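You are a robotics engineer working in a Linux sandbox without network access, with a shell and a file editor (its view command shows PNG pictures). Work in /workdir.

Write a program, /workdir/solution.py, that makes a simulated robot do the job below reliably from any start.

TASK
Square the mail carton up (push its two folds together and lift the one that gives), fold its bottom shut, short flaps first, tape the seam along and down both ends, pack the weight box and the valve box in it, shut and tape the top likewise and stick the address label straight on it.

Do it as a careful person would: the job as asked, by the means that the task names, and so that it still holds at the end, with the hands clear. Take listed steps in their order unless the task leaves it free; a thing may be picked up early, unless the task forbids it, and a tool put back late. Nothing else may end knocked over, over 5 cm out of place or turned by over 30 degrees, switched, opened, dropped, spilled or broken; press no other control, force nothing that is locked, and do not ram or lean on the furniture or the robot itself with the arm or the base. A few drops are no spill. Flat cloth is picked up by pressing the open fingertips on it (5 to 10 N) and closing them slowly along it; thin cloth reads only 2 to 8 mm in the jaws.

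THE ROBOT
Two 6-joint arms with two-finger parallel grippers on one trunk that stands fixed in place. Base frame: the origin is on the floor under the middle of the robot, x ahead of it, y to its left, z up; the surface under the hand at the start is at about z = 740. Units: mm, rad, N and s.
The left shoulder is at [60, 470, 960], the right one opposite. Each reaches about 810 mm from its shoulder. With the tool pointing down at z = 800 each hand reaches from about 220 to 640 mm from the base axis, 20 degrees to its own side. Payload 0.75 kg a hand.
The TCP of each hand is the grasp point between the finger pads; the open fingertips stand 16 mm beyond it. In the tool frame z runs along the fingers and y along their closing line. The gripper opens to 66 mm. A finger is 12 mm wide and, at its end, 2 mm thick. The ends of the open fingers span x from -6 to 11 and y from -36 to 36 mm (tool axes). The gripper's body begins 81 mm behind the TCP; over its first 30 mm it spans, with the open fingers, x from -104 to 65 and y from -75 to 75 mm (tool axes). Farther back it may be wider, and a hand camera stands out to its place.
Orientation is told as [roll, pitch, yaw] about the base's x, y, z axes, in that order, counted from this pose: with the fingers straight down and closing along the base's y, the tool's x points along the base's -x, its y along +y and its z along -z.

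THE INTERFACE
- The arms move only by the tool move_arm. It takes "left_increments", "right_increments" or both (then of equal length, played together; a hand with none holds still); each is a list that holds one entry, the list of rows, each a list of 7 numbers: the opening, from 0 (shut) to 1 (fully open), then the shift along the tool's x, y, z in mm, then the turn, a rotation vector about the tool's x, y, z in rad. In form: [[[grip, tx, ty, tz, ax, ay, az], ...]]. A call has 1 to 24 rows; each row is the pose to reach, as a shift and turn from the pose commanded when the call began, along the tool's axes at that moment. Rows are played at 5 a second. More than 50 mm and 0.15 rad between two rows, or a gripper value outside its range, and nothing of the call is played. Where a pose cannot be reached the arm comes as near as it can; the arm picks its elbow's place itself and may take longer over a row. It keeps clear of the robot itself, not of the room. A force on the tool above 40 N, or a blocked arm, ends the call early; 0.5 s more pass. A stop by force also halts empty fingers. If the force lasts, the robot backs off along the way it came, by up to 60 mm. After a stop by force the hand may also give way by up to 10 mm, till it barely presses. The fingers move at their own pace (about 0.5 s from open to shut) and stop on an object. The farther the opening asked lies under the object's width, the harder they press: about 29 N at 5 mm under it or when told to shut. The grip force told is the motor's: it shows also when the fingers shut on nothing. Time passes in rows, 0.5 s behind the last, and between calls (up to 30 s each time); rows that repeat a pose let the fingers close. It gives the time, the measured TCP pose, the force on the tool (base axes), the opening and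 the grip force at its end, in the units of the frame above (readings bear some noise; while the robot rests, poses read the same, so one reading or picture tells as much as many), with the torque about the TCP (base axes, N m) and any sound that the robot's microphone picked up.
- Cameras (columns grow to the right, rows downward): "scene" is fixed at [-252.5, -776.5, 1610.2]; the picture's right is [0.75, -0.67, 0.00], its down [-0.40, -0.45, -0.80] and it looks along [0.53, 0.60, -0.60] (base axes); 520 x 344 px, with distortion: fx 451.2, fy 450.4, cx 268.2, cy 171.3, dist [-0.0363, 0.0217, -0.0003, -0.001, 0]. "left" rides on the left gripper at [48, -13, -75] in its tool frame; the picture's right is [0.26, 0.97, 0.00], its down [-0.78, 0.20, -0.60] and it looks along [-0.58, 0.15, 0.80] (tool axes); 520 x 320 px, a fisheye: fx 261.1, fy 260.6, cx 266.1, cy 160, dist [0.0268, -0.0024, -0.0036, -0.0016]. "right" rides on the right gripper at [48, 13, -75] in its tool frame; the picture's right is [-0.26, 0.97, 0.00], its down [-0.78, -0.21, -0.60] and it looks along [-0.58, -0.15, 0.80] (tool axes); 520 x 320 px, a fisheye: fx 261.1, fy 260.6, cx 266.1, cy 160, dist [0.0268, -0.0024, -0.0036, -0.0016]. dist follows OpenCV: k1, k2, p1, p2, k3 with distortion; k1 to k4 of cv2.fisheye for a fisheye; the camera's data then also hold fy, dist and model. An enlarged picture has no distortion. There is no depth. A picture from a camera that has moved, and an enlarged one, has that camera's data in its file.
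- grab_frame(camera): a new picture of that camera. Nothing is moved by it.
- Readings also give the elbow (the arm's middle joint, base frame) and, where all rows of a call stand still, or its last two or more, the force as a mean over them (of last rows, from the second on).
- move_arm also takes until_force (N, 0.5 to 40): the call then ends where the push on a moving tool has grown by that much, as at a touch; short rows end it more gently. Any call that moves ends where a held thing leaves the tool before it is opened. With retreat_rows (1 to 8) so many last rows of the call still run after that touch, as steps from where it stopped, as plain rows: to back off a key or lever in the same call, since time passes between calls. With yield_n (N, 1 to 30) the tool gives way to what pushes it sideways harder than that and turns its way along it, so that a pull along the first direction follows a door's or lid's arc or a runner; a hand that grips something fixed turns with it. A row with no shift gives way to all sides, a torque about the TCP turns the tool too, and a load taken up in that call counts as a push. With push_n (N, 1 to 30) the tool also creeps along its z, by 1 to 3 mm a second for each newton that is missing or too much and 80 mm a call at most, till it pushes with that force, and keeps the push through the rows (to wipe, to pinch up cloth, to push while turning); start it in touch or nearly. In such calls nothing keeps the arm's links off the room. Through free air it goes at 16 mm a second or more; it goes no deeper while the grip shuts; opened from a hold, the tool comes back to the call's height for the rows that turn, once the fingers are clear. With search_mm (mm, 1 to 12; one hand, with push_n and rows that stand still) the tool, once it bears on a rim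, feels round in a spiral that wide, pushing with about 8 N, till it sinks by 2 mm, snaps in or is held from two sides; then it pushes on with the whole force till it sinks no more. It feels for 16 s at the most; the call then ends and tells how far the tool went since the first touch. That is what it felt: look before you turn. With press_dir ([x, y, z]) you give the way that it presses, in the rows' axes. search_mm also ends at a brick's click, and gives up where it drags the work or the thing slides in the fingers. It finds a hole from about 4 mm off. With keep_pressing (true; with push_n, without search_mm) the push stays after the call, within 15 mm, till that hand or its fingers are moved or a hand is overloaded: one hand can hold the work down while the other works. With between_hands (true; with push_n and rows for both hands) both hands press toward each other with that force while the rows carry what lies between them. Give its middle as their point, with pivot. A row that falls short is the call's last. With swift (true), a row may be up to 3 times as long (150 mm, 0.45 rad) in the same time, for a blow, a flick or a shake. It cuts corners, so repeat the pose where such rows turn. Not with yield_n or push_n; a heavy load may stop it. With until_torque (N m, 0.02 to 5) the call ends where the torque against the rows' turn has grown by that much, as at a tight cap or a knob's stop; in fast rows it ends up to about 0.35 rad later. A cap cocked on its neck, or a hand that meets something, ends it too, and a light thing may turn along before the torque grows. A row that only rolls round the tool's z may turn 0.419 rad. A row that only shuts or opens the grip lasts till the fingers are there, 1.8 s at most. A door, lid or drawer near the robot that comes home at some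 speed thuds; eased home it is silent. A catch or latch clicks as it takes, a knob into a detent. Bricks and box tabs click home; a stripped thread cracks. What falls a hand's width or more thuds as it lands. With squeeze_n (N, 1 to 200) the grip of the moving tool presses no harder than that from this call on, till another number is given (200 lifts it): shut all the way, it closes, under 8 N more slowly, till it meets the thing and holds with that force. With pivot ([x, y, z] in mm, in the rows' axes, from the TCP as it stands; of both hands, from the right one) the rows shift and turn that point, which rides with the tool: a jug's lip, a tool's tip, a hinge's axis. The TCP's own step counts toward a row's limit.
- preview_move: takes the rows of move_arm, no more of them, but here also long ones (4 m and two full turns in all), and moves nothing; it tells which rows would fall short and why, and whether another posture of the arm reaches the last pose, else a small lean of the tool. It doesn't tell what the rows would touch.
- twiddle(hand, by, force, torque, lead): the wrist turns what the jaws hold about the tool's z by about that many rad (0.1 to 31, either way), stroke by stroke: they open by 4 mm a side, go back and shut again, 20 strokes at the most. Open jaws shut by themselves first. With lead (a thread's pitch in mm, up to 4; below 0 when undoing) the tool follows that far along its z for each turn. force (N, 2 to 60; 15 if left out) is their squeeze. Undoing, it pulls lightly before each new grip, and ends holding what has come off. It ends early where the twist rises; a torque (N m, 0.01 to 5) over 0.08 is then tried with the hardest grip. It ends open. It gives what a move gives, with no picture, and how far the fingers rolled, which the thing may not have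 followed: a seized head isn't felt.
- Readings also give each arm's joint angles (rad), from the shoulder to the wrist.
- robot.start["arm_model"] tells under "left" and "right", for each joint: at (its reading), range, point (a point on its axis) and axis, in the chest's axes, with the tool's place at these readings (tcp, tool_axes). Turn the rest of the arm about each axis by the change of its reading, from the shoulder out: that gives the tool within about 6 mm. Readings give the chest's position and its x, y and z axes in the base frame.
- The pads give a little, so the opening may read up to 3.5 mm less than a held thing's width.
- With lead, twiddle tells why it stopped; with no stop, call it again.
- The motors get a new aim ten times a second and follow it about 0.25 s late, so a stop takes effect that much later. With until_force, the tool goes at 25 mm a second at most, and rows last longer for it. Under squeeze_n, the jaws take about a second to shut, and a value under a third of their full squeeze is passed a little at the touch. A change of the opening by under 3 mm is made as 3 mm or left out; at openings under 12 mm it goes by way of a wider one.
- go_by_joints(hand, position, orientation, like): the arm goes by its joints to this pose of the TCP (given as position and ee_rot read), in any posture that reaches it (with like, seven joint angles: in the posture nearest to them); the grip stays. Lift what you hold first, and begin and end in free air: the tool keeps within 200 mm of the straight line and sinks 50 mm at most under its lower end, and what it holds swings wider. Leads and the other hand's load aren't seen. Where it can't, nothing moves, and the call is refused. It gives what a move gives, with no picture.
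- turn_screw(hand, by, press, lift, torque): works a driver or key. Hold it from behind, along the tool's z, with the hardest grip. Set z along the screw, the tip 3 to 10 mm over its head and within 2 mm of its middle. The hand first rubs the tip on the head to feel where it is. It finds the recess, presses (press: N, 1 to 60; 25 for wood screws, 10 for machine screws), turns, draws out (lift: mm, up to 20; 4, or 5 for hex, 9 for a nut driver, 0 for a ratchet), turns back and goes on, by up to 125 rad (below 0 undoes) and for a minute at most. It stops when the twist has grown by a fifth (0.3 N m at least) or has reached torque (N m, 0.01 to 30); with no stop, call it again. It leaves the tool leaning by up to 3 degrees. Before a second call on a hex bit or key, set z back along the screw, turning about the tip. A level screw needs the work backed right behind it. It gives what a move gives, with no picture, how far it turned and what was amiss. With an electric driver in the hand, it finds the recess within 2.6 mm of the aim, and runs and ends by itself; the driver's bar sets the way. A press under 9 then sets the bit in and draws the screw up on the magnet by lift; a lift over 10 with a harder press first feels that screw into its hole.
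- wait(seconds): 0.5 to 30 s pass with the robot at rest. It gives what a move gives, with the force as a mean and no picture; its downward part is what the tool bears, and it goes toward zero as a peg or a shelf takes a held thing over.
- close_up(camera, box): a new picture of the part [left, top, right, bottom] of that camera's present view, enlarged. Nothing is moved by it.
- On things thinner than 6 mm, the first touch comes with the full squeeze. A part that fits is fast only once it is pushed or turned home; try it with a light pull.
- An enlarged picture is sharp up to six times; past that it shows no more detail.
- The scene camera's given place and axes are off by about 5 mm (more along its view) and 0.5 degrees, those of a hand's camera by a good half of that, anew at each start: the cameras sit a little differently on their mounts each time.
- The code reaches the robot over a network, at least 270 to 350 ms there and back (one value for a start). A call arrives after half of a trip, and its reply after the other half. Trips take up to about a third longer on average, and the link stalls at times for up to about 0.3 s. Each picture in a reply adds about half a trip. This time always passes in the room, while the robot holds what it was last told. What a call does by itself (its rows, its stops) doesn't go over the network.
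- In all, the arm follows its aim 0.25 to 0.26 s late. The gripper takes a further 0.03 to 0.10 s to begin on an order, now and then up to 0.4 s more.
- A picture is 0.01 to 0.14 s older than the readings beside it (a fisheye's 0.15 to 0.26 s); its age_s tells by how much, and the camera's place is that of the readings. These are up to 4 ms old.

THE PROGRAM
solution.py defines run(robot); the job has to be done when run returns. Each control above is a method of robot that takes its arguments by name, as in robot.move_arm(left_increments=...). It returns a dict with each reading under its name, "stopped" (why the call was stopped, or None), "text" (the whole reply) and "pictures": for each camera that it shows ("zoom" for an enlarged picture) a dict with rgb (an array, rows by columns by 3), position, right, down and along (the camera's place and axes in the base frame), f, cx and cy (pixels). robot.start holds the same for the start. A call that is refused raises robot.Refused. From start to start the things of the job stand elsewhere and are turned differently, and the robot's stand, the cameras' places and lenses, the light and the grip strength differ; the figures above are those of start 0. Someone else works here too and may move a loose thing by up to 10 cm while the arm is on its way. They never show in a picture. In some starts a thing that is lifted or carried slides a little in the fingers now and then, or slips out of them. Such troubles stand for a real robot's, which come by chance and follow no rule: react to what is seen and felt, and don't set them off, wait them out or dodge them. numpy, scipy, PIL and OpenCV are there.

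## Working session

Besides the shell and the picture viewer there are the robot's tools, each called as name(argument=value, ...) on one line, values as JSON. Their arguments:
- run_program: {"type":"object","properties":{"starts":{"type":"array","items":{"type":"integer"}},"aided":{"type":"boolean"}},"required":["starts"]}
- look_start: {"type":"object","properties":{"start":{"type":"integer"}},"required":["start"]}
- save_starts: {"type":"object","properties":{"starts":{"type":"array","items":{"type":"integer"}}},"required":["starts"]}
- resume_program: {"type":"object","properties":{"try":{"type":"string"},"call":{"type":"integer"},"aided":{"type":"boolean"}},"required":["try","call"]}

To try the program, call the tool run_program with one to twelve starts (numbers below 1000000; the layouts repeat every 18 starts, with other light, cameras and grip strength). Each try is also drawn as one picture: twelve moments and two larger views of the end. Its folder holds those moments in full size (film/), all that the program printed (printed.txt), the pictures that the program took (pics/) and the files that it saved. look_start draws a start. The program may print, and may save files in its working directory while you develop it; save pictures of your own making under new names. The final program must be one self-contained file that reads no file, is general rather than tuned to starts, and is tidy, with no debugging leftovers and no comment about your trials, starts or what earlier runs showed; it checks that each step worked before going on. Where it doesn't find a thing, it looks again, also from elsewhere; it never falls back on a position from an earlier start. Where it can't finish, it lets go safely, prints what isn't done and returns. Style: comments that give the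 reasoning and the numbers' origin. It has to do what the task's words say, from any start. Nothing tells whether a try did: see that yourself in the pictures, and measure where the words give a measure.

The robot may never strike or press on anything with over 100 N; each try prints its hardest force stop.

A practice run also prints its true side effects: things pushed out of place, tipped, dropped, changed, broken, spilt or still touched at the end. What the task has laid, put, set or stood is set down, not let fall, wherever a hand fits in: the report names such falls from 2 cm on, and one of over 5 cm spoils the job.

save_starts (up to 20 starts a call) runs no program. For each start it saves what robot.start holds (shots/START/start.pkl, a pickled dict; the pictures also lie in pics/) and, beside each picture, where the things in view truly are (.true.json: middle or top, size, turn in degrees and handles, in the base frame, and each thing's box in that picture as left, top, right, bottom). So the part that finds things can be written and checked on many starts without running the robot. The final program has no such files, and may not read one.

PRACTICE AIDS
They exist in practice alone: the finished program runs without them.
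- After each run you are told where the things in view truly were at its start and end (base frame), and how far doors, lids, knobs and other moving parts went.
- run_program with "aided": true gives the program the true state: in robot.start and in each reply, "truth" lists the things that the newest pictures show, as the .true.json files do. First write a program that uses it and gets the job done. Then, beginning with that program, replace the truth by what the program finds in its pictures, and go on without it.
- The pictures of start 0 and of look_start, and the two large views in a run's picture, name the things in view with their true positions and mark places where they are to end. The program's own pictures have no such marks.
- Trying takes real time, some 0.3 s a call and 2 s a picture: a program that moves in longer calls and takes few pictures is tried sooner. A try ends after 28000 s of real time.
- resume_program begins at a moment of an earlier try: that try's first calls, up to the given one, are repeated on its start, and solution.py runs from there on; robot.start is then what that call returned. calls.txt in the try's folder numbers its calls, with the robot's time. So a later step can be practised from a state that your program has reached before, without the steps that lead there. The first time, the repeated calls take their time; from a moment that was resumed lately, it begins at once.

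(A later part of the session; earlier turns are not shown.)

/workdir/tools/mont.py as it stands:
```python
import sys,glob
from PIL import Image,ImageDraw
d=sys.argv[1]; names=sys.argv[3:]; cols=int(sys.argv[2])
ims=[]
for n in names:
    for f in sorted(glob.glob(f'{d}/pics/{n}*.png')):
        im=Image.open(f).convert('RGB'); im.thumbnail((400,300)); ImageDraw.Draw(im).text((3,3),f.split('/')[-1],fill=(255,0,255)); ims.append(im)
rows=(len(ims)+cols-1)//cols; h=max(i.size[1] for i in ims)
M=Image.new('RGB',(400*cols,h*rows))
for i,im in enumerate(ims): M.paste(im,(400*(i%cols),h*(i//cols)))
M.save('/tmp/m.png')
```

```bash
cd /workdir; sed -n 255,300p solution.py; grep -n "^def \|^    def \|^class " solution.py | sed -n 1,220p
```

```text
            part = rows[first:first + 24]
            for k, a in enumerate(arms):
                p0, R0 = a.sent
                options[a.name + '_increments'] = [[
                    np.r_[grip, R0.T @ (p - p0), turn_of(R0.T @ R)].tolist()
                    for (p, R), _, _, grip, _ in (row[k] for row in part)]]
            reply = self.take(self.robot.move_arm(**options))
            if reply['stopped']:
                gaps = [sum(np.abs(r[2] - a.now).max() for a, r in zip(arms, row)) for row in part]
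                part = part[:np.argmin(gaps) + 1]
            for k, a in enumerate(arms):
                a.sent, a.sense, a.q, a.grip, a.push = part[-1][k]
                self.trail.get(a.name, []).extend(row[k][2:] for row in part)
            if again and 'force' in (reply['stopped'] or '') and any(stretched(a.now) for a in arms):
                return self.take_up({a.name: [row[k][2:] for row in rows[first + len(part) - 1:]]
                                     for k, a in enumerate(arms)}, again - 1)
            self.go_on(reply)

    def take_up(self, tracks, again):
        """Plays the rest of the tracks after a stop, which has also ended the other hand's push."""
        rows = max(map(len, tracks.values()))
        tracks = {name: tracks.get(name, [(a.q, a.grip, a.push)] * rows) for name, a in self.arms.items()}
        for arm in self.arms.values():
            arm.restart()
        self.play(tracks, again)

    def go_on(self, reply):
        if reply['stopped']:
            for arm in self.arms.values():
                arm.restart()
            raise Trouble('an arm was stopped on its way')

    def mark(self, *names):
        self.trail = {name: [(self.arms[name].q, self.arms[name].grip, self.arms[name].push)] for name in names}

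    def retrace(self):
        """Goes back to the mark the way it came, which is known to be clear."""
        trail, self.trail = self.trail, {}
        if trail:
            rows = max(map(len, trail.values()))
            self.play({name: track[::-1] + track[:1] * (rows - len(track)) for name, track in trail.items()})

    def move(self, paths, step=20, twist=0.12, hold=0, **options):
        """Moves in straight lines through lists of aims, at most `step` mm and `twist` rad a row."""
        paths = {name: [path] if isinstance(path, Aim) else path for name, path in paths.items()}
        here = {name: self.arms[name].aim for name in paths}
23:class Trouble(Exception):
27:def check(ok, what):
32:def vec(*v):
36:def unit(v):
40:def shortest(angle):
45:def rx(a):
50:def ry(a):
55:def rz(a):
60:def turn(v):
64:def turn_of(R):
84:class Arm:
93:    def __init__(self, name):
102:    def chain(self, q):
114:    def solve(self, p, R, near=None):
136:    def pose(self, q):
141:    def joints(self, aim, near=None):
146:    def place(self, view):
151:    def give(self, q, push):
156:    def lag(self, q, sense):
170:    def read(self, reply):
179:    def restart(self, sense=np.zeros(6)):
185:    def aim(self):
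189:    def p(self):
193:    def R(self):
196:    def point(self, point=TIP):
200:    def astray(self):
205:def stretched(q):
210:def margin(q):
215:class Rig:
218:    def __init__(self, robot):
228:    def take(self, reply):
234:    def wait(self, seconds):
237:    def play(self, tracks, again=4, **options):
273:    def take_up(self, tracks, again):
281:    def go_on(self, reply):
287:    def mark(self, *names):
290:    def retrace(self):
297:    def move(self, paths, step=20, twist=0.12, hold=0, **options):
318:    def swing(self, name, way, grip):
333:    def flip(self, name, q):
343:    def arrive(self, *names):
356:    def settle(self, *names, within=1.5):
380:class Stand:
384:    def __init__(self):
387:    def place(self, view):
391:class View:
394:    def __init__(self, picture, mount):
430:    def place(self):
433:    def stretch(self, r):
436:    def pixels(self, points):
447:    def rays(self, uv):
456:    def sample(self, layer, points):
462:    def outline(self, colour):
489:def filled(mask):
500:def shape(blocks, p, R, colour=None):
506:def joined(*bodies):
510:def moved(body, p, R):
514:def corners(body):
518:def bounds(body):
524:def cloud(body):
533:def distance(points, body):
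539:def edge_planes(body, eye, block, point, along):
545:def silhouette(body, eye):
569:def fit(views, model, prior, spread, start=None, gates=(24, 16, 10, 6, 4, 3, 3)):
621:def votes(views, colour, z):
627:def footprint(body, origin, size):
635:def search(views, model, yaws, zone):
653:def find(views, model, guesses, spread, wider=0):
662:def merit(found):
666:def sure(found):
670:def around(p, radius):
674:def depth(mask):
680:def on_plan(plan, points):
699:def carton_blocks(shear, upper=(0, 0, 0), lower=(0, 0, 0)):
719:def lying_middle(x):
728:def lying(x):
732:def flat(x):
736:def standing(x, height):
742:def solid(body, yaw):
752:def box(name, x, base=TABLE, less=0):
757:def box_seen(name, x, base=TABLE):
765:def label(x, z=LABEL_Z):
773:def pinching(skew):
778:def label_held(x):
789:def feeder(x):
806:def gun(x, part=GUN_RED, side=1):
815:def hand(name, grip):
831:class Place:
834:    def __init__(self, x, z):
837:    def at(self, *point):
840:    def local(self, p):
843:    def aim(self, point, R, grip, push=ZERO, tip=TIP):
848:def side_on(side, lean):
853:def both(aim, *rows, **options):
858:def dragging(x, goal, near):
860:    def at(t, up=0, force=0):
875:def squaring(x, shift, lean, lower=0):
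886:    def left(y, z, lean):
889:    def notch(angle, press, fold=fold, up=0, force=0):
895:    def opening(*angles):
924:def clamp(p, R, gap, rolls, force=0, tilt=0, skew=0):
938:def chained(*legs):
945:def clamped(at, lift, steps, above):
956:def swept(path, body):
958:    def frame(left, right):
967:def standing_up(x, goal):
971:    def at(t, up, gap, force):
978:def turning(x, goal, turned, skew=0):
990:    def at(t, up, gap, force):
1000:def on_flap(kind, angle, radius, off, force):
1008:def folding_short(carton):
1014:    def aim(side, angle, force=0, off=0, up=0):
1030:def folding_long(carton, start):
1037:    def aim(side, angle, force=0, off=0, up=0, back=0):
1045:    def stand(finger, x, grip, rock, force=5):
1060:def spreading(carton, most=45):
1062:    def aim(side, angle, force=0, off=0, up=0):
1076:def box_aim(name, x, grasp, base, grip):
1082:def carrying(name, x, goal, grasp, back=0, up=10):
1087:    def at(x, up, grip=0, lean=0):
1104:def packing(name, x, carton, base):
1113:    def at(x, base, grip=0):
1134:def gun_in_hand(held):
1140:def gun_lifting(x, skew=0):
1142:    def at(up, grip, tilt=0):
1150:def gun_turning(x, side, goal, ahead, turned, lean):
1157:    def at(pose, side, turned, grip, *points):
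1169:def taping(carton, held=GUN_HELD, tipped=0.95):
1181:    def roller(y, z, lean, push_y=0, push_z=0):
1188:    def seam(*ys):
1191:    def pin(up, force=0):
1211:def label_aim(edge, point, pitch, skew, grip):
1216:def peeling(x, skew, pinch=PINCH):
1220:    def at(grip, *points):
1227:def labelling(carton, across, skew, deeper=0, aside=0):
1236:    def left(grip, *points):
1239:    def right(y, up, force=0):
1260:def slack(q):
1268:def sampled(aims):
1277:def bent_over(way):
1288:def aims_of(path, name):
1292:def best(options, room, cost=lambda option: 0, floor=-np.inf, ample=AMPLE):
1309:class Planner(Rig):
1312:    def __init__(self, robot):
1319:    def obstacles(self, *but, other=None):
1325:    def clearance(self, points, obstacles):
1330:    def rehearse(self, name, aims, obstacles=None, load=None, floor=-np.inf):
1357:    def judge(self, paths, obstacles, floor=-np.inf, load=None):
1366:    def travel(self, name, goal, grip=None):
1407:    def approach(self, path, *names):
1437:class Looker(Planner):
1440:    def __init__(self, robot):
1451:    def view(self, camera):
1455:    def close_up(self, point, radius):
1461:    def model(self, name):
1466:    def place(self, name, x):
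1475:    def survey(self):
1486:    def calibrate(self, views):
1525:    def outlook(self, name, point, away, bearing=None):
1542:    def locate(self, name, hands, guesses=(), wider=0):
1555:    def look(self, name, *hands, stay=()):
1575:    def glance(self, name, *hands):
1590:    def lies_inside(self, name):
1598:    def tape_lies(self):
1612:def tape_shade(view, line, carton):
1617:    def ratio(*across):
1625:def unbroken(shade, gap):
1646:def apart(a, b):
1650:def only(path, *legs):
1654:class Job(Looker):
1655:    def __init__(self, robot):
1662:    def follow(self, path, *legs, **options):
1666:    def arrived(self, within, what, *names):
1670:    def rest(self, *names):
1674:    def close_in(self, name, plan, *hands):
1685:    def let_go(self, name):
1689:    def lies_free(self, body, *but):
1696:    def take_box(self, name, hand_name, plan):
1707:    def holds(self, name, hand_name):
1710:    def set_down(self, name, hand_name, path):
1718:    def route(self, name, places, cost):
1741:    def carry(self, name, plan, goal, room):
1748:    def clear_boxes(self):
1767:    def pack(self, name):
1774:    def put_inside(self, name):
1805:    def work(self, stage, x):
1815:    def landing(self, goal, height):
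1819:    def station(self, stage, plan):
1834:    def handle(self, plan, goal, height):
1852:    def within_reach(self):
1868:    def bring(self, stage):
1880:    def squaring_room(self, x, shift, lean, obstacles, floor):
1887:    def lay_out(self):
1894:    def drag(self, x):
1925:    def span_error(self, angle):
1930:    def square_up(self):
1967:    def stand_up(self):
1972:    def turn_over(self):
1981:    def fold(self, path, what):
1991:    def fold_short(self, end):
1998:    def spread(self):
2008:    def gun_skew(self, x):
2013:    def lift_gun(self, plan, points):
2030:    def turn_gun(self):
2050:    def take_gun(self):
2058:    def holds_gun(self):
2061:    def lay_gun(self, x):
2072:    def leave_gun(self, x, leg):
2079:    def gun_place(self, room_beside):
2091:    def room_for(self, paths, points):
2095:    def gun_held(self):
2106:    def aim_gun(self, plan):
2115:    def tape(self):
2139:    def seal(self, end):
2157:    def gun_at_home(self, within, turned):
2161:    def return_gun(self):
2183:    def label_room(self, carton, across, skew, floor):
2186:    def take_label(self, carton):
2210:    def label_in_hand(self):
2225:    def stick_label(self):
```

```bash
cd /workdir; ls runs/095_start102/pics/*.png | sed 's/.*\///' | sort -n | tr '\n' ' '
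```

```text
000_left.png 000_right.png 000_scene.png 004_scene.png 007_left.png 009_left.png 012_left.png 015_left.png 017_left.png 020_left.png 023_left.png 026_left.png 028_left.png 033_right.png 035_right.png 038_right.png 041_right.png 046_right.png 048_right.png 051_right.png 053_right.png 056_right.png 059_scene.png 062_left.png 063_zoom.png 067_left.png 068_zoom.png 084_left.png 085_zoom.png 090_left.png 091_zoom.png 105_left.png 106_right.png 107_zoom.png 113_left.png 114_right.png 115_zoom.png 123_left.png 124_right.png 125_zoom.png 129_left.png 130_right.png 131_zoom.png 138_left.png 139_right.png 140_zoom.png 164_left.png 165_right.png 166_zoom.png 173_left.png 174_right.png 175_zoom.png 182_left.png 183_right.png 184_zoom.png 197_left.png 198_right.png 199_zoom.png 203_left.png 204_right.png 205_zoom.png 216_left.png 217_right.png 218_zoom.png 225_left.png 226_right.png 227_zoom.png 231_left.png 232_right.png 233_zoom.png 247_left.png 248_right.png 249_zoom.png 253_left.png 254_right.png 255_zoom.png 265_right.png 266_left.png 267_zoom.png 269_right.png 270_zoom.png 273_right.png 275_zoom.png 279_right.png 280_zoom.png 293_left.png 294_right.png 295_zoom.png 330_left.png 331_right.png 332_zoom.png 340_left.png 341_right.png 342_zoom.png 348_left.png 349_right.png 350_zoom.png 356_left.png 357_right.png 358_zoom.png 371_left.png 372_right.png 373_zoom.png 376_left.png 377_right.png 378_zoom.png 389_right.png 390_left.png 391_zoom.png 393_right.png 394_zoom.png 396_right.png 397_zoom.png 401_right.png 402_zoom.png 414_left.png 415_right.png 416_zoom.png 453_left.png 454_right.png 455_zoom.png 462_left.png 463_right.png 464_zoom.png 470_left.png 471_right.png 472_zoom.png 484_left.png 486_right.png 487_zoom.png 490_left.png 491_right.png 492_zoom.png 503_right.png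 504_left.png 505_zoom.png 507_right.png 508_zoom.png 511_right.png 512_zoom.png 515_right.png 516_zoom.png 527_left.png 528_right.png 529_zoom.png 564_left.png 565_right.png 566_zoom.png 572_left.png 573_right.png 574_zoom.png 578_left.png 579_right.png 580_zoom.png 593_left.png 594_right.png 595_zoom.png 598_left.png 599_right.png 600_zoom.png 611_right.png 612_left.png 613_zoom.png 615_right.png 616_zoom.png 620_right.png 621_zoom.png 624_right.png 625_zoom.png 636_left.png 637_right.png 638_zoom.png 672_left.png 673_right.png 674_zoom.png 681_left.png 682_right.png 683_zoom.png 689_left.png 690_right.png 691_zoom.png 695_left.png 696_right.png 697_zoom.png 710_left.png 711_right.png 712_zoom.png 718_left.png 719_right.png 720_zoom.png 723_left.png 724_right.png 725_zoom.png 737_left.png 738_right.png 739_zoom.png 743_left.png 744_right.png 745_zoom.png 757_right.png 758_left.png 759_zoom.png 761_right.png 762_zoom.png 764_right.png 765_zoom.png 768_right.png 769_zoom.png 780_left.png 781_right.png 782_zoom.png 814_left.png 815_right.png 816_zoom.png 820_left.png 821_right.png 822_zoom.png 828_left.png 829_right.png 830_zoom.png 834_left.png 835_right.png 836_zoom.png 850_left.png 851_right.png 852_zoom.png 855_left.png 856_right.png 857_zoom.png 869_left.png 870_right.png 871_zoom.png 874_left.png 875_zoom.png 877_left.png 878_zoom.png 882_left.png 883_zoom.png 895_right.png 896_left.png 897_zoom.png 899_right.png 900_zoom.png 903_right.png 904_zoom.png 912_left.png 913_right.png 914_zoom.png 921_right.png 925_left.png 926_zoom.png 928_left.png 929_zoom.png 932_left.png 933_zoom.png 945_right.png 946_left.png 947_zoom.png 949_right.png 950_zoom.png 953_right.png 954_zoom.png 965_left.png 966_right.png 967_zoom.png 974_right.png 977_left.png 978_right.png 979_zoom.png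 982_left.png 983_right.png 984_zoom.png 997_left.png 998_right.png 999_zoom.png 1005_left.png 1006_right.png 1007_zoom.png 1012_left.png 1013_right.png 1014_zoom.png 1026_left.png 1027_right.png 1028_zoom.png 1031_left.png 1032_right.png 1033_zoom.png 1046_right.png 1047_left.png 1048_zoom.png 1050_right.png 1051_zoom.png 1053_right.png 1054_zoom.png 1059_right.png 1060_zoom.png 1072_left.png 1073_right.png 1074_zoom.png 1106_left.png 1107_right.png 1108_zoom.png 1111_left.png 1112_right.png 1113_zoom.png 1116_left.png 1117_zoom.png 1121_left.png 1122_zoom.png 1135_right.png 1136_zoom.png 1137_zoom.png 1149_right.png 1150_zoom.png 1155_left.png 1156_right.png 1157_zoom.png 
```

```bash
cd /workdir; python3 tools/mont.py runs/095_start102 4 830_zoom 836_zoom 852_zoom 857_zoom 871_zoom 875_zoom 878_zoom 883_zoom 897_zoom 900_zoom 904_zoom 914_zoom 926_zoom 929_zoom 933_zoom 947_zoom 950_zoom 954_zoom 967_zoom 979_zoom; sed -n 1767,1803p solution.py
```

```text
    def pack(self, name):
        if not (self.tries and self.lies_inside(name)):
            self.put_inside(name)
            check(self.lies_inside(name), f'the {name} is not in the carton')
        self.things.pop(name, None)
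        self.packed.append(name)

    def put_inside(self, name):
        """The left hand cannot reach down into the carton, so it hands each box on by way of the table."""
        carton = Place(self.x['carton'], UPRIGHT)
        base = TABLE + CARD + sum(BOXES[other][1][2] for other in self.packed)

        def plan(x):
            return packing(name, x, carton, base)

        def room(x, floor=-np.inf):
            # With its elbow bent by less than 0.7, the arm may be too weak to lift the weight box.
            q = self.right.joints(plan(x)['grip']['right'][0])
            value = -99 if q is None else 60 * (q[2] - CRANK - 0.75)
            return min(value, self.judge([only(plan(x), 'above', 'grip', 'lift')], self.obstacles(name), floor))

        self.rest('right')
        if room(self.look(name, 'left')) < 8:
            places = [vec(x, y, yaw) for x, y, yaw in product(range(270, 400, 15), range(0, 100, 15), (0, 0.5, 1))]
            self.carry(name, *self.route(name, places, lambda p: -min(room(p, 0), self.lies_free(box(name, p), name))))
        self.rest('left')
        carton = Place(self.look('carton', 'right', stay=('left',)), UPRIGHT)
        path = self.take_box(name, 'right', plan)
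        self.follow(path, 'carry', step=12)
        self.holds(name, 'right')
        self.settle('right')
        self.glance('carton', *SIDE)
        self.follow(path, 'lower', step=12)
        self.settle('right')
        self.set_down(name, 'right', path)

    # ------------------------------------------------------------------------ moving the carton
```

View /tmp/m.png

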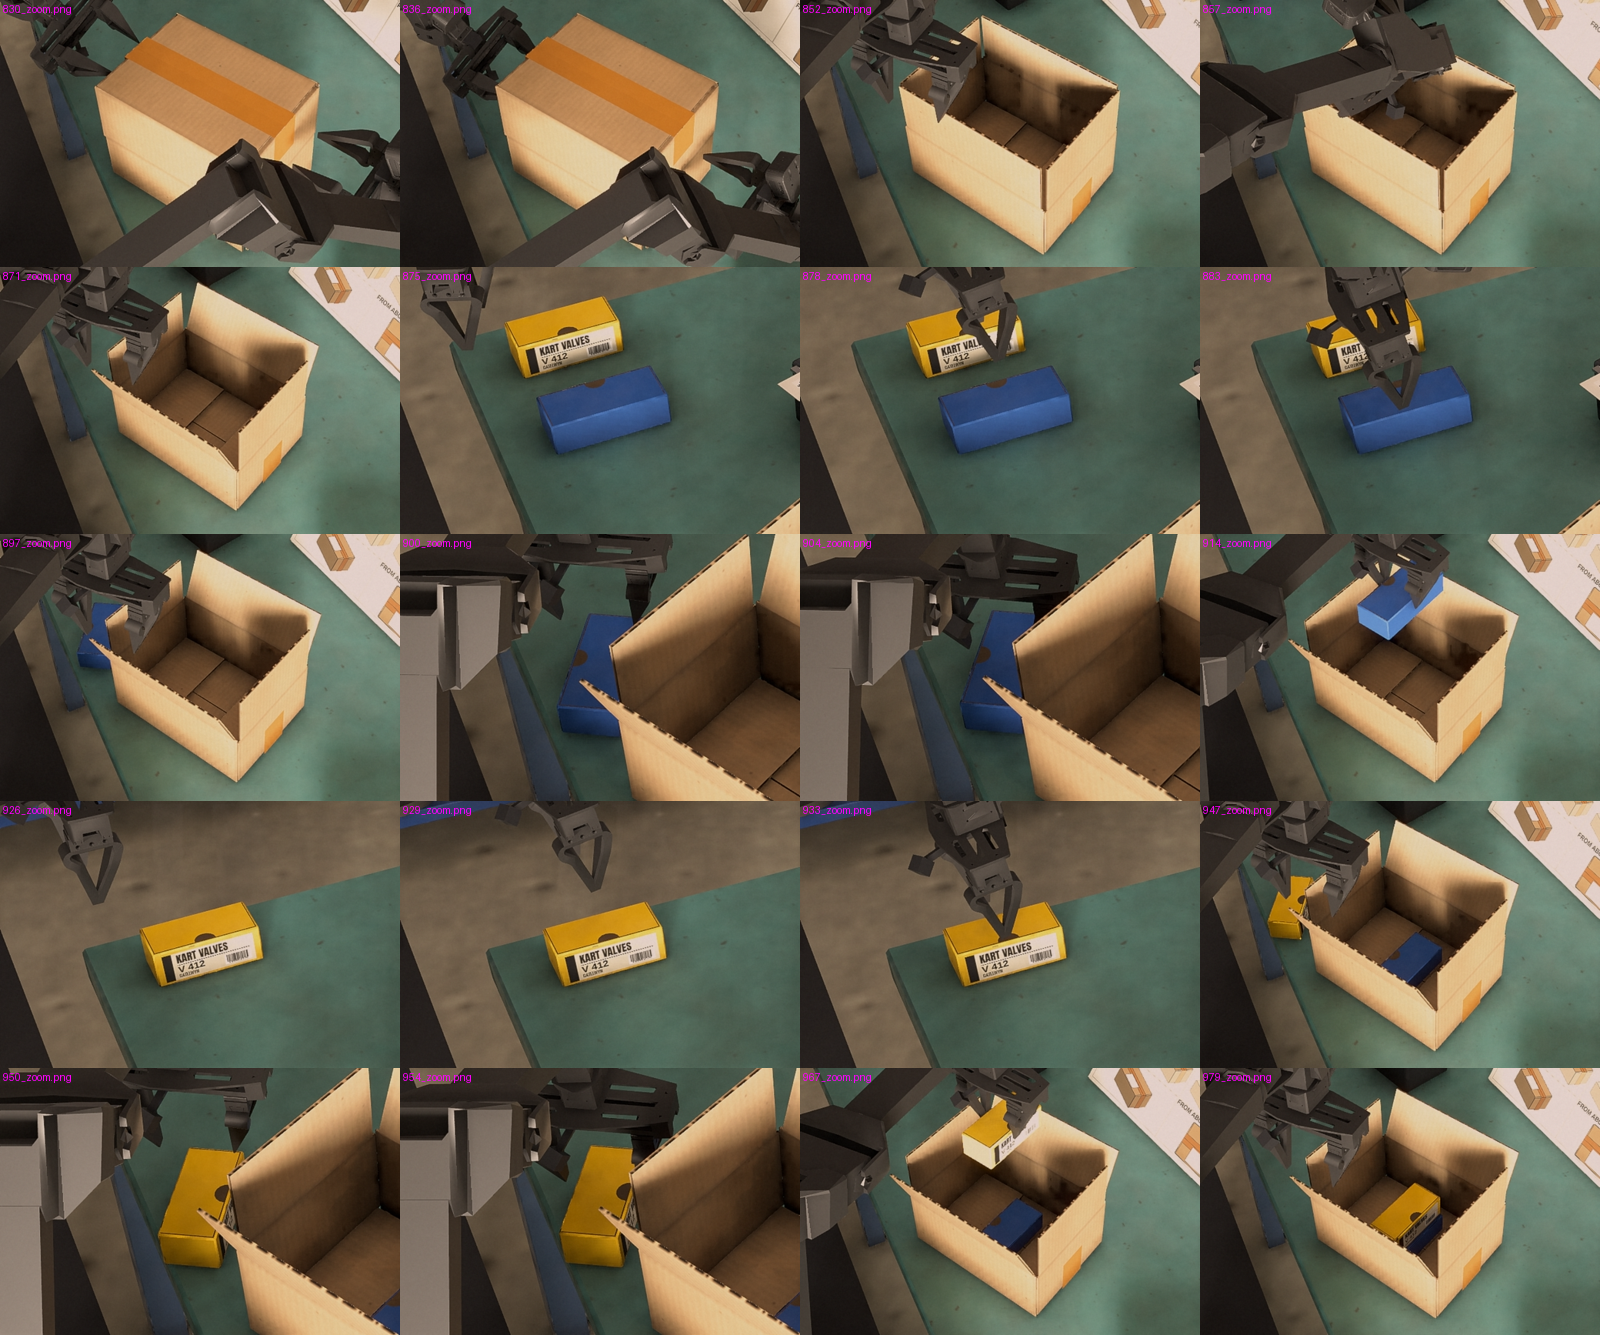

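```bash
cd /workdir; python3 tools/mont.py runs/095_start102 4 295_zoom 332_zoom 342_zoom 416_zoom 455_zoom 464_zoom 529_zoom 566_zoom 574_zoom 638_zoom 674_zoom 683_zoom 712_zoom 782_zoom 816_zoom 822_zoom; sed -n 2050,2160p solution.py; sed -n 1169,1210p solution.py
```

```text
    def take_gun(self):
        x = self.look('tape gun', 'right')
        if self.gun_side < 0 or self.judge([gun_lifting(x, self.gun_skew(x))], None) <= -6:
            self.turn_gun()
            x = self.look('tape gun', 'right')
            check(self.gun_side > 0, 'the tape gun lies on its wrong side')
        self.lift_gun(partial(gun_lifting, skew=self.gun_skew(x)), cloud(moved(GUN_BULK, *gun_in_hand(GUN_HELD))))

    def holds_gun(self):
        check(17 < self.right.gap < 30, 'the tape gun is not in the hand')

    def lay_gun(self, x):
        """Its nose meets the table first, and it pivots back in the jaws as the hand comes upright."""
        x = x + (0, 0, self.gun_skew(x))
        path = gun_lifting(x)
        down, end = {'down': {'right': path['lift']['right'][::-1]}}, path['grip']['right'][0]
        self.approach(down)
        self.follow(down, 'down', step=8, twist=0.06)
        with suppress(Trouble):       # if it has sunk in the jaws, it lies on the table before the hand is down
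            self.move({'right': end._replace(p=end.p + 3 * UP, grip=0)}, step=5, squeeze_n=SQUEEZE)
        self.leave_gun(x, path['above'])

    def leave_gun(self, x, leg):
        self.let_go('right')
        self.gun_side = 1
        self.place('tape gun', x)
        self.move({'right': self.right.aim._replace(grip=0.9)}, hold=3)
        self.move(leg, step=15)

    def gun_place(self, room_beside):
        """The place nearest to the gun's own that leaves room; room_beside(shape, floor) tells how much."""
        def room(x, floor):
            bulk = gun(x, GUN_BULK)
            value = self.lies_free(bulk, 'tape gun') - 6
            if value > floor:
                value = min(value, self.judge([gun_lifting(x, self.gun_skew(x))], self.obstacles('tape gun'), floor))
            return min(value, room_beside(bulk, floor)) if value > floor else value

        places = [self.home + (x, y, 0) for x, y in product(range(-100, 61, 20), range(-240, 21, 20))]
        return best(places, room, lambda x: np.linalg.norm(x - self.home) / 25)[0]

    def room_for(self, paths, points):
        """How much room a shape leaves for the paths and for points of the carton."""
        return lambda bulk, floor: min(distance(points, bulk) - 6, self.judge(paths, bulk, floor))

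    def gun_held(self):
        """How the gun sits in the jaws, from the red of its handle and hub."""
        def model(x):
            origin, axes = gun_in_hand(x)
            return [moved(GUN_RED, self.right.point(origin), self.right.R @ axes)]

        views = [self.view(name) for name in SIDE] + [self.close_up(model(GUN_HELD)[0].middle[1], 130)]
        found = fit(views, model, GUN_HELD, vec(0.03, 8, 1, 3))
        check(found.points > 40 and found.wrong < 0.2, 'the tape gun is not to be seen in the hand')
        return found.x

    def aim_gun(self, plan):
        """The path plan(held, tipped) for the gun as it now sits, tipped as far as the arm reaches."""
        held = self.gun_held()
        origin, axes = gun_in_hand(held)
        self.right.tip = origin + axes @ ROLLER
        paths = {tipped: plan(held, tipped) for tipped in (0.9, 0.95, 1.0, 1.05)}
        return paths[best(paths, lambda tipped, floor: self.judge([only(paths[tipped], 'over', 'press')], None, floor),
                          lambda tipped: -20 * tipped, ample=5)[0]]

    def tape(self):
        # Tape takes within 13 mm of the seam. Under its press the roller gives way by some 7 mm
        # towards the robot; further passes go to either side, in case it was off by more.
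        x, aside = self.x['carton'], 7 + (0, 6, -7, 11, 0)[self.passes[self.height]]
        carton = Place((*Place(x, 0).at(aside, 0, 0)[:2], x[2]), self.height)
        plan, along = partial(taping, carton), carton.R[:, 1]
        self.approach(plan(), 'right')
        self.settle('right')
        path = self.aim_gun(plan)
        self.follow(path, 'near')
        self.settle('right')
        self.follow(path, 'up', 'land', step=5)
        check(self.right.gap < 23.8, 'the roller has caught on the edge')      # the jaws read 22 mm unless pried
        self.follow(path, 'start', step=5)
        self.follow(path, 'pin', step=12)
        self.follow(path, 'along', 'over', 'press', step=5)
        # The hand now passes its aim by 2.5 mm, and by a third of what the wall lies farther off than it
        # seemed. The press would then be too light, so most of that is made up for.
        more = np.clip(2 * ((self.right.aim.p - self.right.p) @ along - 2.5), 0, 7)
        self.move({'right': [aim._replace(p=aim.p - more * along) for aim in path['down']['right']]}, step=5)
        self.follow(path, 'cut', step=8)
        self.follow(path, 'off')
        self.passes[self.height] += 1

    def seal(self, end):
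        """Folds the long flaps, which the left hand then holds shut, and tapes the seam."""
        carton = self.bring(end + ' seal')
        path = folding_long(carton, min(90, np.degrees(self.x['carton'][5:].min())) - 3)
        self.fold(path, 'long')
        self.follow(path, 'apart', 'span', 'off', step=8)
        self.place('carton', np.r_[self.x['carton'][:4], (np.pi / 2,) * 3])
        try:
            self.look('carton', 'right', stay=('left',))
            self.take_gun()
            self.tape()
        except Trouble:           # the flaps will spring half open behind the hand that leaves them
            self.place('carton', np.r_[self.x['carton'][:5], 0.8, 0.8])
            raise
        later = self.work('top seal', self.x['carton']) if end == 'bottom' else []
        self.lay_gun(self.gun_place(self.room_for(later[:1], cloud(self.things['carton']))))
        check(self.tape_lies(), 'the tape did not take all along')

    def gun_at_home(self, within, turned):
        off = self.look('tape gun', 'right') - self.home
        return np.linalg.norm(off[:2]) < within and abs(off[2]) < turned

def taping(carton, held=GUN_HELD, tipped=0.95):
    """Rolls tape up the near end wall, along the seam and down the far one, 60 mm on each wall.

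    The roller would catch on the edges, so it is lifted round them and pressed on only once it
    has landed. A press across the gun pries the jaws, so it leans towards each wall as far as the
    table and the arm's reach allow; `tipped` by less than 0.9, its blade would meet the far one.
    Halfway, when the tape holds the flaps, the left hand makes way and pins the carton beside the seam,
    as near its middle as that arm reaches, lest the press on the far wall swing it round.
    """
    origin, axes = gun_in_hand(held)
    wall, top = END + ROLLER_R, FACE + ROLLER_R

    def roller(y, z, lean, push_y=0, push_z=0):
        # Under the press the gun leans 2 degrees sideways, and from 5 on it topples in the jaws.
        R = rx(-lean) @ ry(-0.035) @ np.array([[0, 0, -1], [0, -1, 0], [-1, 0, 0]])
        push = vec(0, push_y, push_z + 2)         # the gun's weight comes to 2 N at the roller
        give = 3 * (push @ R[:, 1]) * R[:, 1] + 0.3 * push       # mm a newton, of the jaws and of the card
        return carton.aim(vec(0, y, z) + give, R @ axes.T, 0, push, origin + axes @ ROLLER)

    def seam(*ys):
        return [roller(y, top, np.interp(y, (-112, -40, 114), (-0.5, 0, 0.75)), 0, -ROLL - 2) for y in ys]

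    def pin(up, force=0):
        return carton.aim(vec(70, 50 + up / 2, FACE + 2 + up), ry(0.75) @ side_on(1, 0.82), 0, -force * UP)

    return {'show': {'right': [roller(-240, 15, 0)]},
            'near': {'right': [roller(-160, 5, -0.82)]},
            'up': {'right': [roller(-wall, 5, -0.82), roller(-wall, 5, -0.82, ROLL), roller(-wall, 42, -0.82, ROLL)]},
            'land': {'right': [roller(-wall - 4, 42, -0.82), roller(-wall - 2, top + 12, -0.65),
                               roller(-112, top + 12, -0.5), roller(-112, top, -0.5), *seam(-106, -91, -76)]},
            'start': {'right': seam(-58, -40)},
            'pin': {'left': [carton.aim(vec(0, 45, FACE + 30), side_on(1, 0.85), 1), pin(25), pin(0), pin(0, HOLD)]},
            'along': {'right': seam(-14, 12, 38, 64, 90, 115)},
            'over': {'right': [roller(115, top, 0.75), roller(124, top + 3, 0.8), roller(wall, top - 3, 0.85),
                               roller(wall + 4, 50, tipped), roller(wall + 4, 39, tipped)]},
            'press': {'right': [roller(wall, 39, tipped), roller(wall, 39, tipped, -ROLL)]},
            'down': {'right': [roller(wall, z, tipped, -ROLL) for z in (39, -1)]},
            'cut': {'right': [roller(wall, -1, 0.75, -5), roller(wall + 3, -1, 0.62, -5), roller(155, 0, 0.6),
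                              roller(155, 40, 0.4), roller(150, 110, 0.2)]},
            'off': {'left': [pin(0), pin(60)], 'right': [roller(100, 130, 0), roller(-150, 130, 0)]}}
```

View /tmp/m.png

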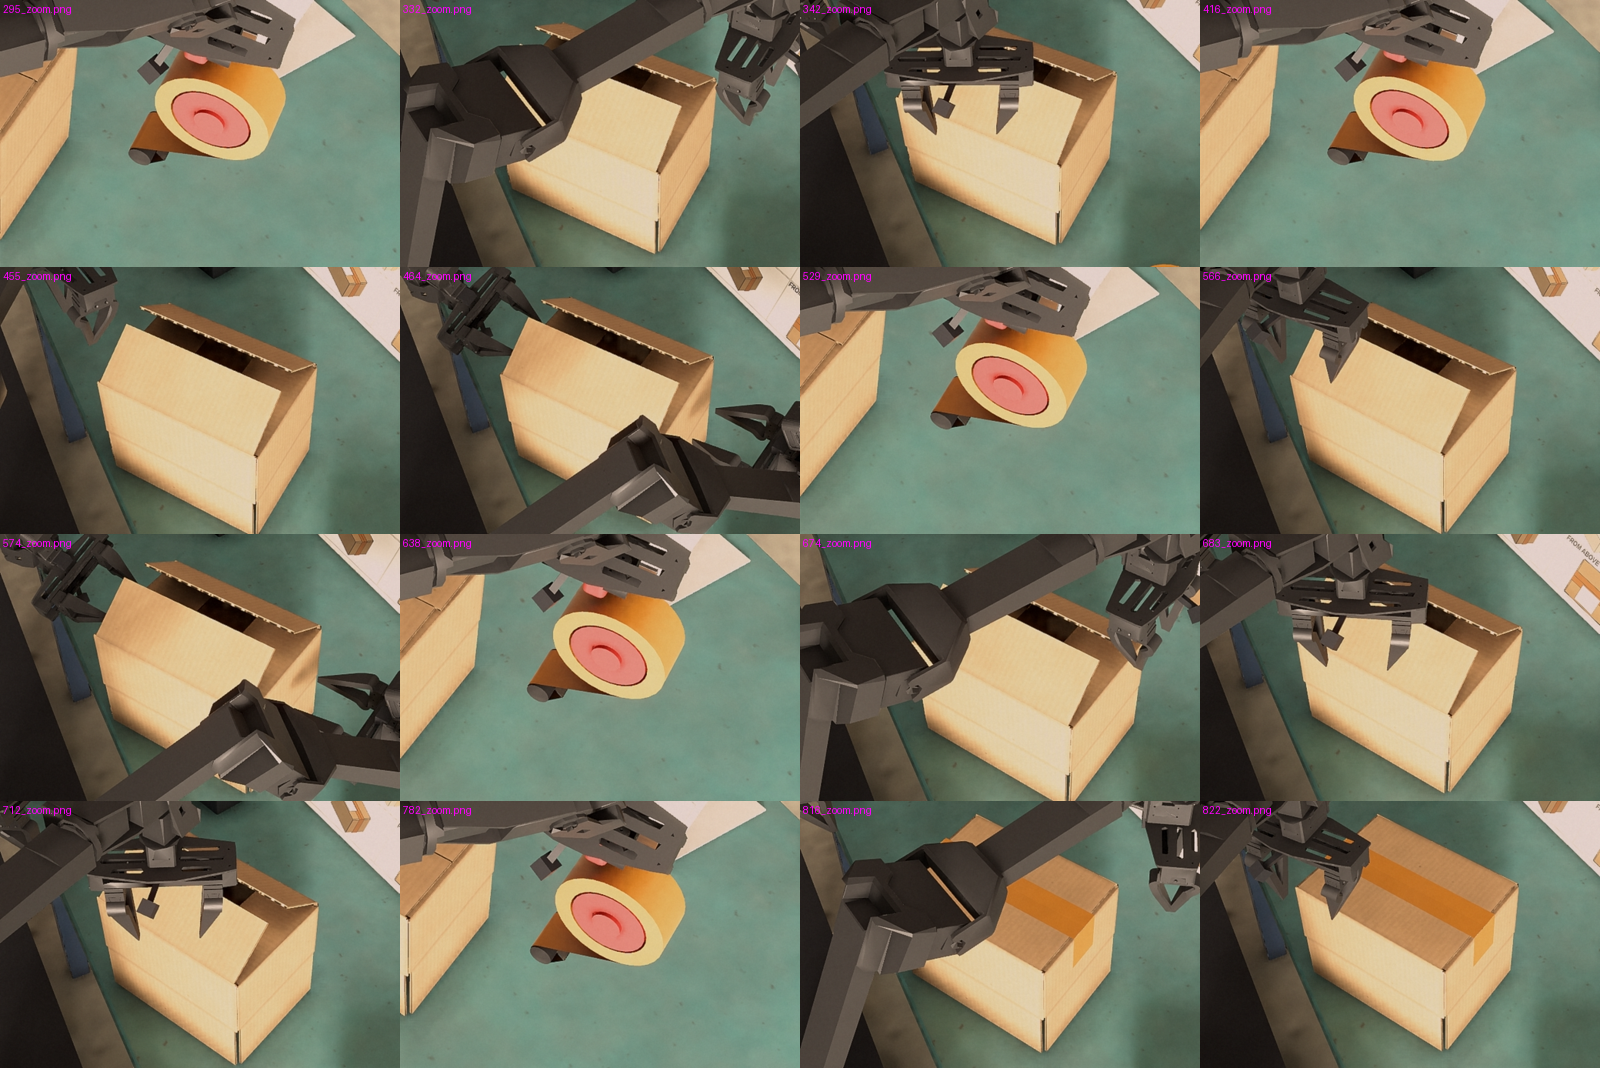

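```bash
cd /workdir; mkdir -p keep; cp solution.py keep/solution_095.py; cp -r src keep/src_095; cat tools/mk.py; ls src tools; wc -l src/*; ls exp* 2>/dev/null | head -30
```

```text
#!/usr/bin/env python3
"""mk.py final | mk.py [upto=N] [from=TRY:STEP] [hook] : builds solution.py"""
import sys,glob,pickle,base64,zlib,os
src=[open(f).read() for f in sorted(glob.glob('/workdir/src/[1-7]_*.py'))]; main=''.join(src)
a=dict(x.split('=') if '=' in x else (x,1) for x in sys.argv[1:])
if 'final' not in a:
    res=None
    if 'from' in a:
        t,s=a['from'].split(':'); d=glob.glob(f'/workdir/runs/{t}*')[0]; raw=pickle.load(open(d+'/marks.pkl','rb'))[int(s)]; res=base64.b64encode(zlib.compress(raw)).decode()
        print(d.split('/')[-1],'call',pickle.loads(raw)[2])
    main+=open('/workdir/src/dev.py').read()+f"JOBLINE={''.join(src[:6]).count(chr(10))}; DEVLINE={main.count(chr(10))+1}; UPTO={a.get('upto')}; RESUME={res!r}\n"
    main+=open('/workdir/src/hook.py').read() if os.path.exists('/workdir/src/hook.py') else ''
    if 'exp' in a: main+=open('/workdir/src/exp.py').read()
open('/workdir/solution.py','w').write(main)
src:
1_core.py
2_see.py
3_things.py
4_paths.py
5_plan.py
6_look.py
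7_job.py
dev.py
exp.py
hook.py

tools:
calfit.py
calmodel.py
calmodel2.py
calstart.py
calview.py
colours.py
dd.sh
design.py
dry.py
dry0.py
dry2.py
ed.py
fake.py
far.py
fric.py
hand.py
hp.sh
l2.sh
lab.py
last.sh
layouts.py
lg.sh
mk.py
mont.py
off.py
par.sh
plot.py
poses.py
rect.py
res.py
roll.py
roll2.py
roll3.py
side.py
smoke.py
sq.py
stiff.py
sum.sh
surv.py
t1.py
t10.py
t2.py
t3.py
t4.py
t5.py
t6.py
t7.py
t8.py
t9.py
u1.py
u10.py
u11.py
u12.py
u2.py
u3.py
u4.py
u5.py
u6.py
u7.py
u8.py
u9.py
unf.py
w.sh
walls.py
   377 src/1_core.py
   307 src/2_see.py
   142 src/3_things.py
   426 src/4_paths.py
   164 src/5_plan.py
   216 src/6_look.py
   712 src/7_job.py
    83 src/dev.py
    18 src/exp.py
    60 src/hook.py
  2505 total
exp.py
```

```bash
cd /workdir; sed -n 1,254p solution.py
```

```text
"""Squares up, packs, tapes and labels the mail carton with two soft arms.

Units are mm, rad, N and s, in the base frame, unless a name or comment says degrees.
The file has four parts: the arms, the vision, the shapes of the things, and the job.
"""
from collections import namedtuple
from contextlib import suppress
from functools import lru_cache, partial
from itertools import product

import cv2
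import numpy as np
from scipy.ndimage import map_coordinates, median_filter
from scipy.spatial import cKDTree
from scipy.spatial.transform import Rotation

TABLE = 740.0
SIDE = {'left': 1, 'right': -1}
ZERO = np.zeros(3)
UP = np.array([0.0, 0.0, 1.0])


class Trouble(Exception):
    """A step did not go as planned."""


def check(ok, what):
    if not ok:
        raise Trouble(what)


def vec(*v):
    return np.array(v, float)


def unit(v):
    return v / np.linalg.norm(v, axis=-1, keepdims=True)


def shortest(angle):
    """The least turn that does the same to a thing that is alike both ways round."""
    return (angle + np.pi / 2) % np.pi - np.pi / 2


def rx(a):
    c, s = np.cos(a), np.sin(a)
    return np.array([[1, 0, 0], [0, c, -s], [0, s, c]])


def ry(a):
    c, s = np.cos(a), np.sin(a)
    return np.array([[c, 0, s], [0, 1, 0], [-s, 0, c]])


def rz(a):
    c, s = np.cos(a), np.sin(a)
    return np.array([[c, -s, 0], [s, c, 0], [0, 0, 1]])


def turn(v):
    return Rotation.from_rotvec(v).as_matrix()


def turn_of(R):
    return Rotation.from_matrix(R).as_rotvec()


# ---------------------------------------------------------------------------- the arms

DOWN = np.diag([-1.0, 1.0, -1.0])     # tool axes with the fingers down, closing along y
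TIP = vec(0, 0, 16)                   # the fingertips' middle in the tool frame
# Links and ranges are those of robot.start["arm_model"].
UPPER, CRANK = np.hypot(60, 300), np.arctan2(60, 300)
FOREARM, HAND = 300, 200
LOW = vec(-3.054, -1.815, 0.035, -3.054, -1.833, -3.054)
HIGH = vec(3.054, 1.222, 3.107, 3.054, 2.199, 3.054)
FLANGE = ry(np.pi / 2)
STIFF = vec(140, 225, 225, 100, 135, 30)   # N m/rad, measured by pressing on the table

# Where a hand is to be: TCP, tool axes, opening (None keeps it) and the force it is to exert.
Aim = namedtuple('Aim', 'p R grip push', defaults=(None, ZERO))


class Arm:
    """Kinematics and state of one arm.

    The few degrees by which the hand lies off its reading behave like a constant offset in each
    joint. `cal` holds those six offsets, the shoulder's shift, and the turn and shift of the hand
    camera on its mount; `SPREAD` is how far off each may be expected to be.
    """
    SPREAD = np.r_[[0.04] * 6, [5] * 3, [0.006] * 3, [3] * 3]

    def __init__(self, name):
        self.name, self.side = name, SIDE[name]
        self.shoulder = vec(60, 470 * self.side, 960)
        self.signs = vec(-self.side, 1, 1, -self.side, 1, -self.side)      # the left arm's readings are mirrored
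        self.cal = np.zeros(15)
        self.bias = np.zeros(6)       # what is left of the joints' lag, learnt in free air
        self.grip = 1.0
        self.tip = TIP                # the point of the hand that pushes

    def chain(self, q):
        """Nominal TCP and tool axes, and each joint's axis and a point on it."""
        waist = rz(q[0])
        fore = waist @ ry(q[1] + q[2] - np.pi / 2)
        rolled = fore @ rx(q[3])
        R = rolled @ ry(q[4]) @ rx(q[5]) @ FLANGE
        elbow = self.shoulder + waist @ ry(q[1]) @ vec(60, 0, 300)
        wrist = elbow + FOREARM * fore[:, 0]
        axes = np.array([UP, waist[:, 1], waist[:, 1], fore[:, 0], rolled[:, 1], R[:, 2]])
        points = np.array([self.shoulder, self.shoulder, elbow, wrist, wrist, wrist])
        return wrist + HAND * R[:, 2], R, axes, points

    def solve(self, p, R, near=None):
        """Nominal joints for a pose: the wrist posture nearest to `near`, else the less twisted."""
        w = p - HAND * R[:, 2] - self.shoulder
        d = np.linalg.norm(w)
        if not 40 < d < UPPER + FOREARM - 0.01:
            return None
        q1 = np.arctan2(w[1], w[0])
        q2 = np.arccos(w[2] / d) - np.arccos((UPPER**2 + d * d - FOREARM**2) / (2 * UPPER * d)) - CRANK
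        q3 = np.pi - np.arccos((UPPER**2 + FOREARM**2 - d * d) / (2 * UPPER * FOREARM)) + CRANK
        M = (rz(q1) @ ry(q2 + q3 - np.pi / 2)).T @ R @ FLANGE.T
        bend = np.arccos(np.clip(M[0, 0], -1, 1))
        if near is not None and bend < 0.06:      # straight wrist: the forearm keeps its roll
            M = rx(-near[3]) @ M
            q5 = np.arctan2(-M[2, 0], M[0, 0])
            M = ry(-q5) @ M
            return vec(q1, q2, q3, near[3], q5, np.arctan2(M[2, 1], M[1, 1]))
        both = [vec(q1, q2, q3, np.arctan2(s * M[1, 0], -s * M[2, 0]), s * bend,
                    np.arctan2(s * M[0, 1], s * M[0, 2])) for s in (1, -1)]
        if near is None:
            return min(both, key=lambda q: abs(q[3]) + 0.3 * abs(q[5]) + 9 * (margin(q) < 0.1))
        return min(both, key=lambda q: np.abs(q - near)[3:].sum())

    def pose(self, q):
        """True TCP and tool axes at the joint readings q."""
        p, R = self.chain(q + self.cal[:6])[:2]
        return p + self.cal[6:9], R

    def joints(self, aim, near=None):
        """Joint readings at which the hand truly is at the aim."""
        q = self.solve(aim.p - self.cal[6:9], aim.R, None if near is None else near + self.cal[:6])
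        return None if q is None else q - self.cal[:6]

    def place(self, view):
        """True place and axes of the hand camera when it took the view."""
        p, R = self.pose(view.q)
        return p + R @ (view.origin + self.cal[12:]), R @ turn(self.cal[9:12]) @ view.axes

    def give(self, q, push):
        """How far the soft joints must be told past q for the hand's tip to exert `push`."""
        p, R, axes, points = self.chain(q)
        return np.einsum('ij,ij->i', axes, np.cross(p + R @ self.tip - points, push)) / 1000 / STIFF

    def lag(self, q, sense):
        """Where the joints come to rest off their command, given the sense each last moved in.

        Friction holds a joint back and the links' weight sags shoulder and elbow; the numbers
        (kg, and mrad per N m) are fitted to commands against readings in free air.
        """
        _, R, axes, points = self.chain(q)
        hand = points[3] + 90 * R[:, 2] - 15 * R[:, 0]
        masses = ((0.8, hand), (0.6, points[3]), (0.9, points[2]))
        shoulder, elbow = (axes[j] @ np.cross(sum(m * (c - points[j]) for m, c in masses), UP) * 9.81e-3
                           for j in (1, 2))
        friction = vec(3.4, 8 + 1.4 * abs(shoulder), 8, 4.3, 4, 4.8)
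        return -(sense * friction + vec(0, 2.45 * shoulder, 1.15 * elbow, 0, 0, 0)) / 1000

    def read(self, reply):
        name = self.name
        self.told = (np.array(reply[name + '_position']),
                     Rotation.from_euler('xyz', reply[name + '_ee_rot']).as_matrix() @ DOWN)
        q = np.delete(reply[name + '_joint angles'], 2) * self.signs      # the third of the seven is fixed
        fine = self.solve(*self.told, q)                      # the pose has more digits
        self.now = fine if fine is not None and np.abs(fine - q).max() < 0.02 else q
        self.gap = reply[name + '_finger_gap']

    def restart(self, sense=np.zeros(6)):
        """Takes the arm as it stands for its aim. After a stop the robot does the same."""
        self.q, self.sense, self.push, self.bias = self.now.copy(), sense, ZERO, np.zeros(6)
        self.sent = self.chain(self.q - self.lag(self.q, sense))[:2]

    @property
    def aim(self):
        return Aim(*self.pose(self.q), self.grip, self.push)

    @property
    def p(self):
        return self.pose(self.now)[0]

    @property
    def R(self):
        return self.pose(self.now)[1]

    def point(self, point=TIP):
        """Where a point of the hand is."""
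        return self.p + self.R @ point

    def astray(self):
        """Whether the hand is farther off its aim than friction and a load account for."""
        return np.linalg.norm(self.p - self.aim.p) > 14 or np.linalg.norm(turn_of(self.R.T @ self.aim.R)) > 0.06


def stretched(q):
    """Whether the elbow is so nearly straight that the joints' friction can read as 40 N at the hand."""
    return q[2] - CRANK < 0.85


def margin(q):
    """How far the joints are from the ends of their ranges."""
    return -1.0 if q is None else np.minimum(q - LOW, HIGH - q).min()


class Rig:
    """Moves both arms to true poses in the base frame."""

    def __init__(self, robot):
        self.robot = robot
        self.arms = {name: Arm(name) for name in SIDE}
        self.left, self.right = self.arms.values()
        self.trail = {}           # hand: the rows that it has played since a point to go back to
        self.take(robot.start)
        for arm in self.arms.values():
            arm.restart()
            arm.sent = (arm.sent[0], DOWN)

    def take(self, reply):
        if 'left_position' in reply:
            for arm in self.arms.values():
                arm.read(reply)
        return reply

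    def wait(self, seconds):
        self.take(self.robot.wait(seconds=seconds))

    def play(self, tracks, again=4, **options):
        """Plays, for each hand, a list of (joints, opening, push); the lists are equally long."""
        arms = [self.arms[name] for name in tracks]
        last = [(a.q + a.give(a.q, a.push), a.sense, a.sent) for a in arms]
        rows = []
        for points in zip(*tracks.values()):
            goal = []
            for a, (q, _, push), (before, sense, _) in zip(arms, points, last):
                q = q + a.give(q, push)
                sense = np.clip(sense + (q - before) / 0.002, -1, 1)
                goal.append((q, sense, a.chain(q - a.lag(q, sense) - a.bias)[:2]))
            legs = [(*old[2], new[2][0] - old[2][0], turn_of(old[2][1].T @ new[2][1]))
                    for old, new in zip(last, goal)]
            n = 1 + int(max(max(np.linalg.norm(d) / 49, np.linalg.norm(w) / 0.147) for _, _, d, w in legs))
            rows += [[((p + d * i / n, R @ turn(w * i / n)), new[1], *point)
                      for (p, R, d, w), new, point in zip(legs, goal, points)] for i in range(1, n + 1)]
            last = goal
        for first in range(0, len(rows), 24):
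```

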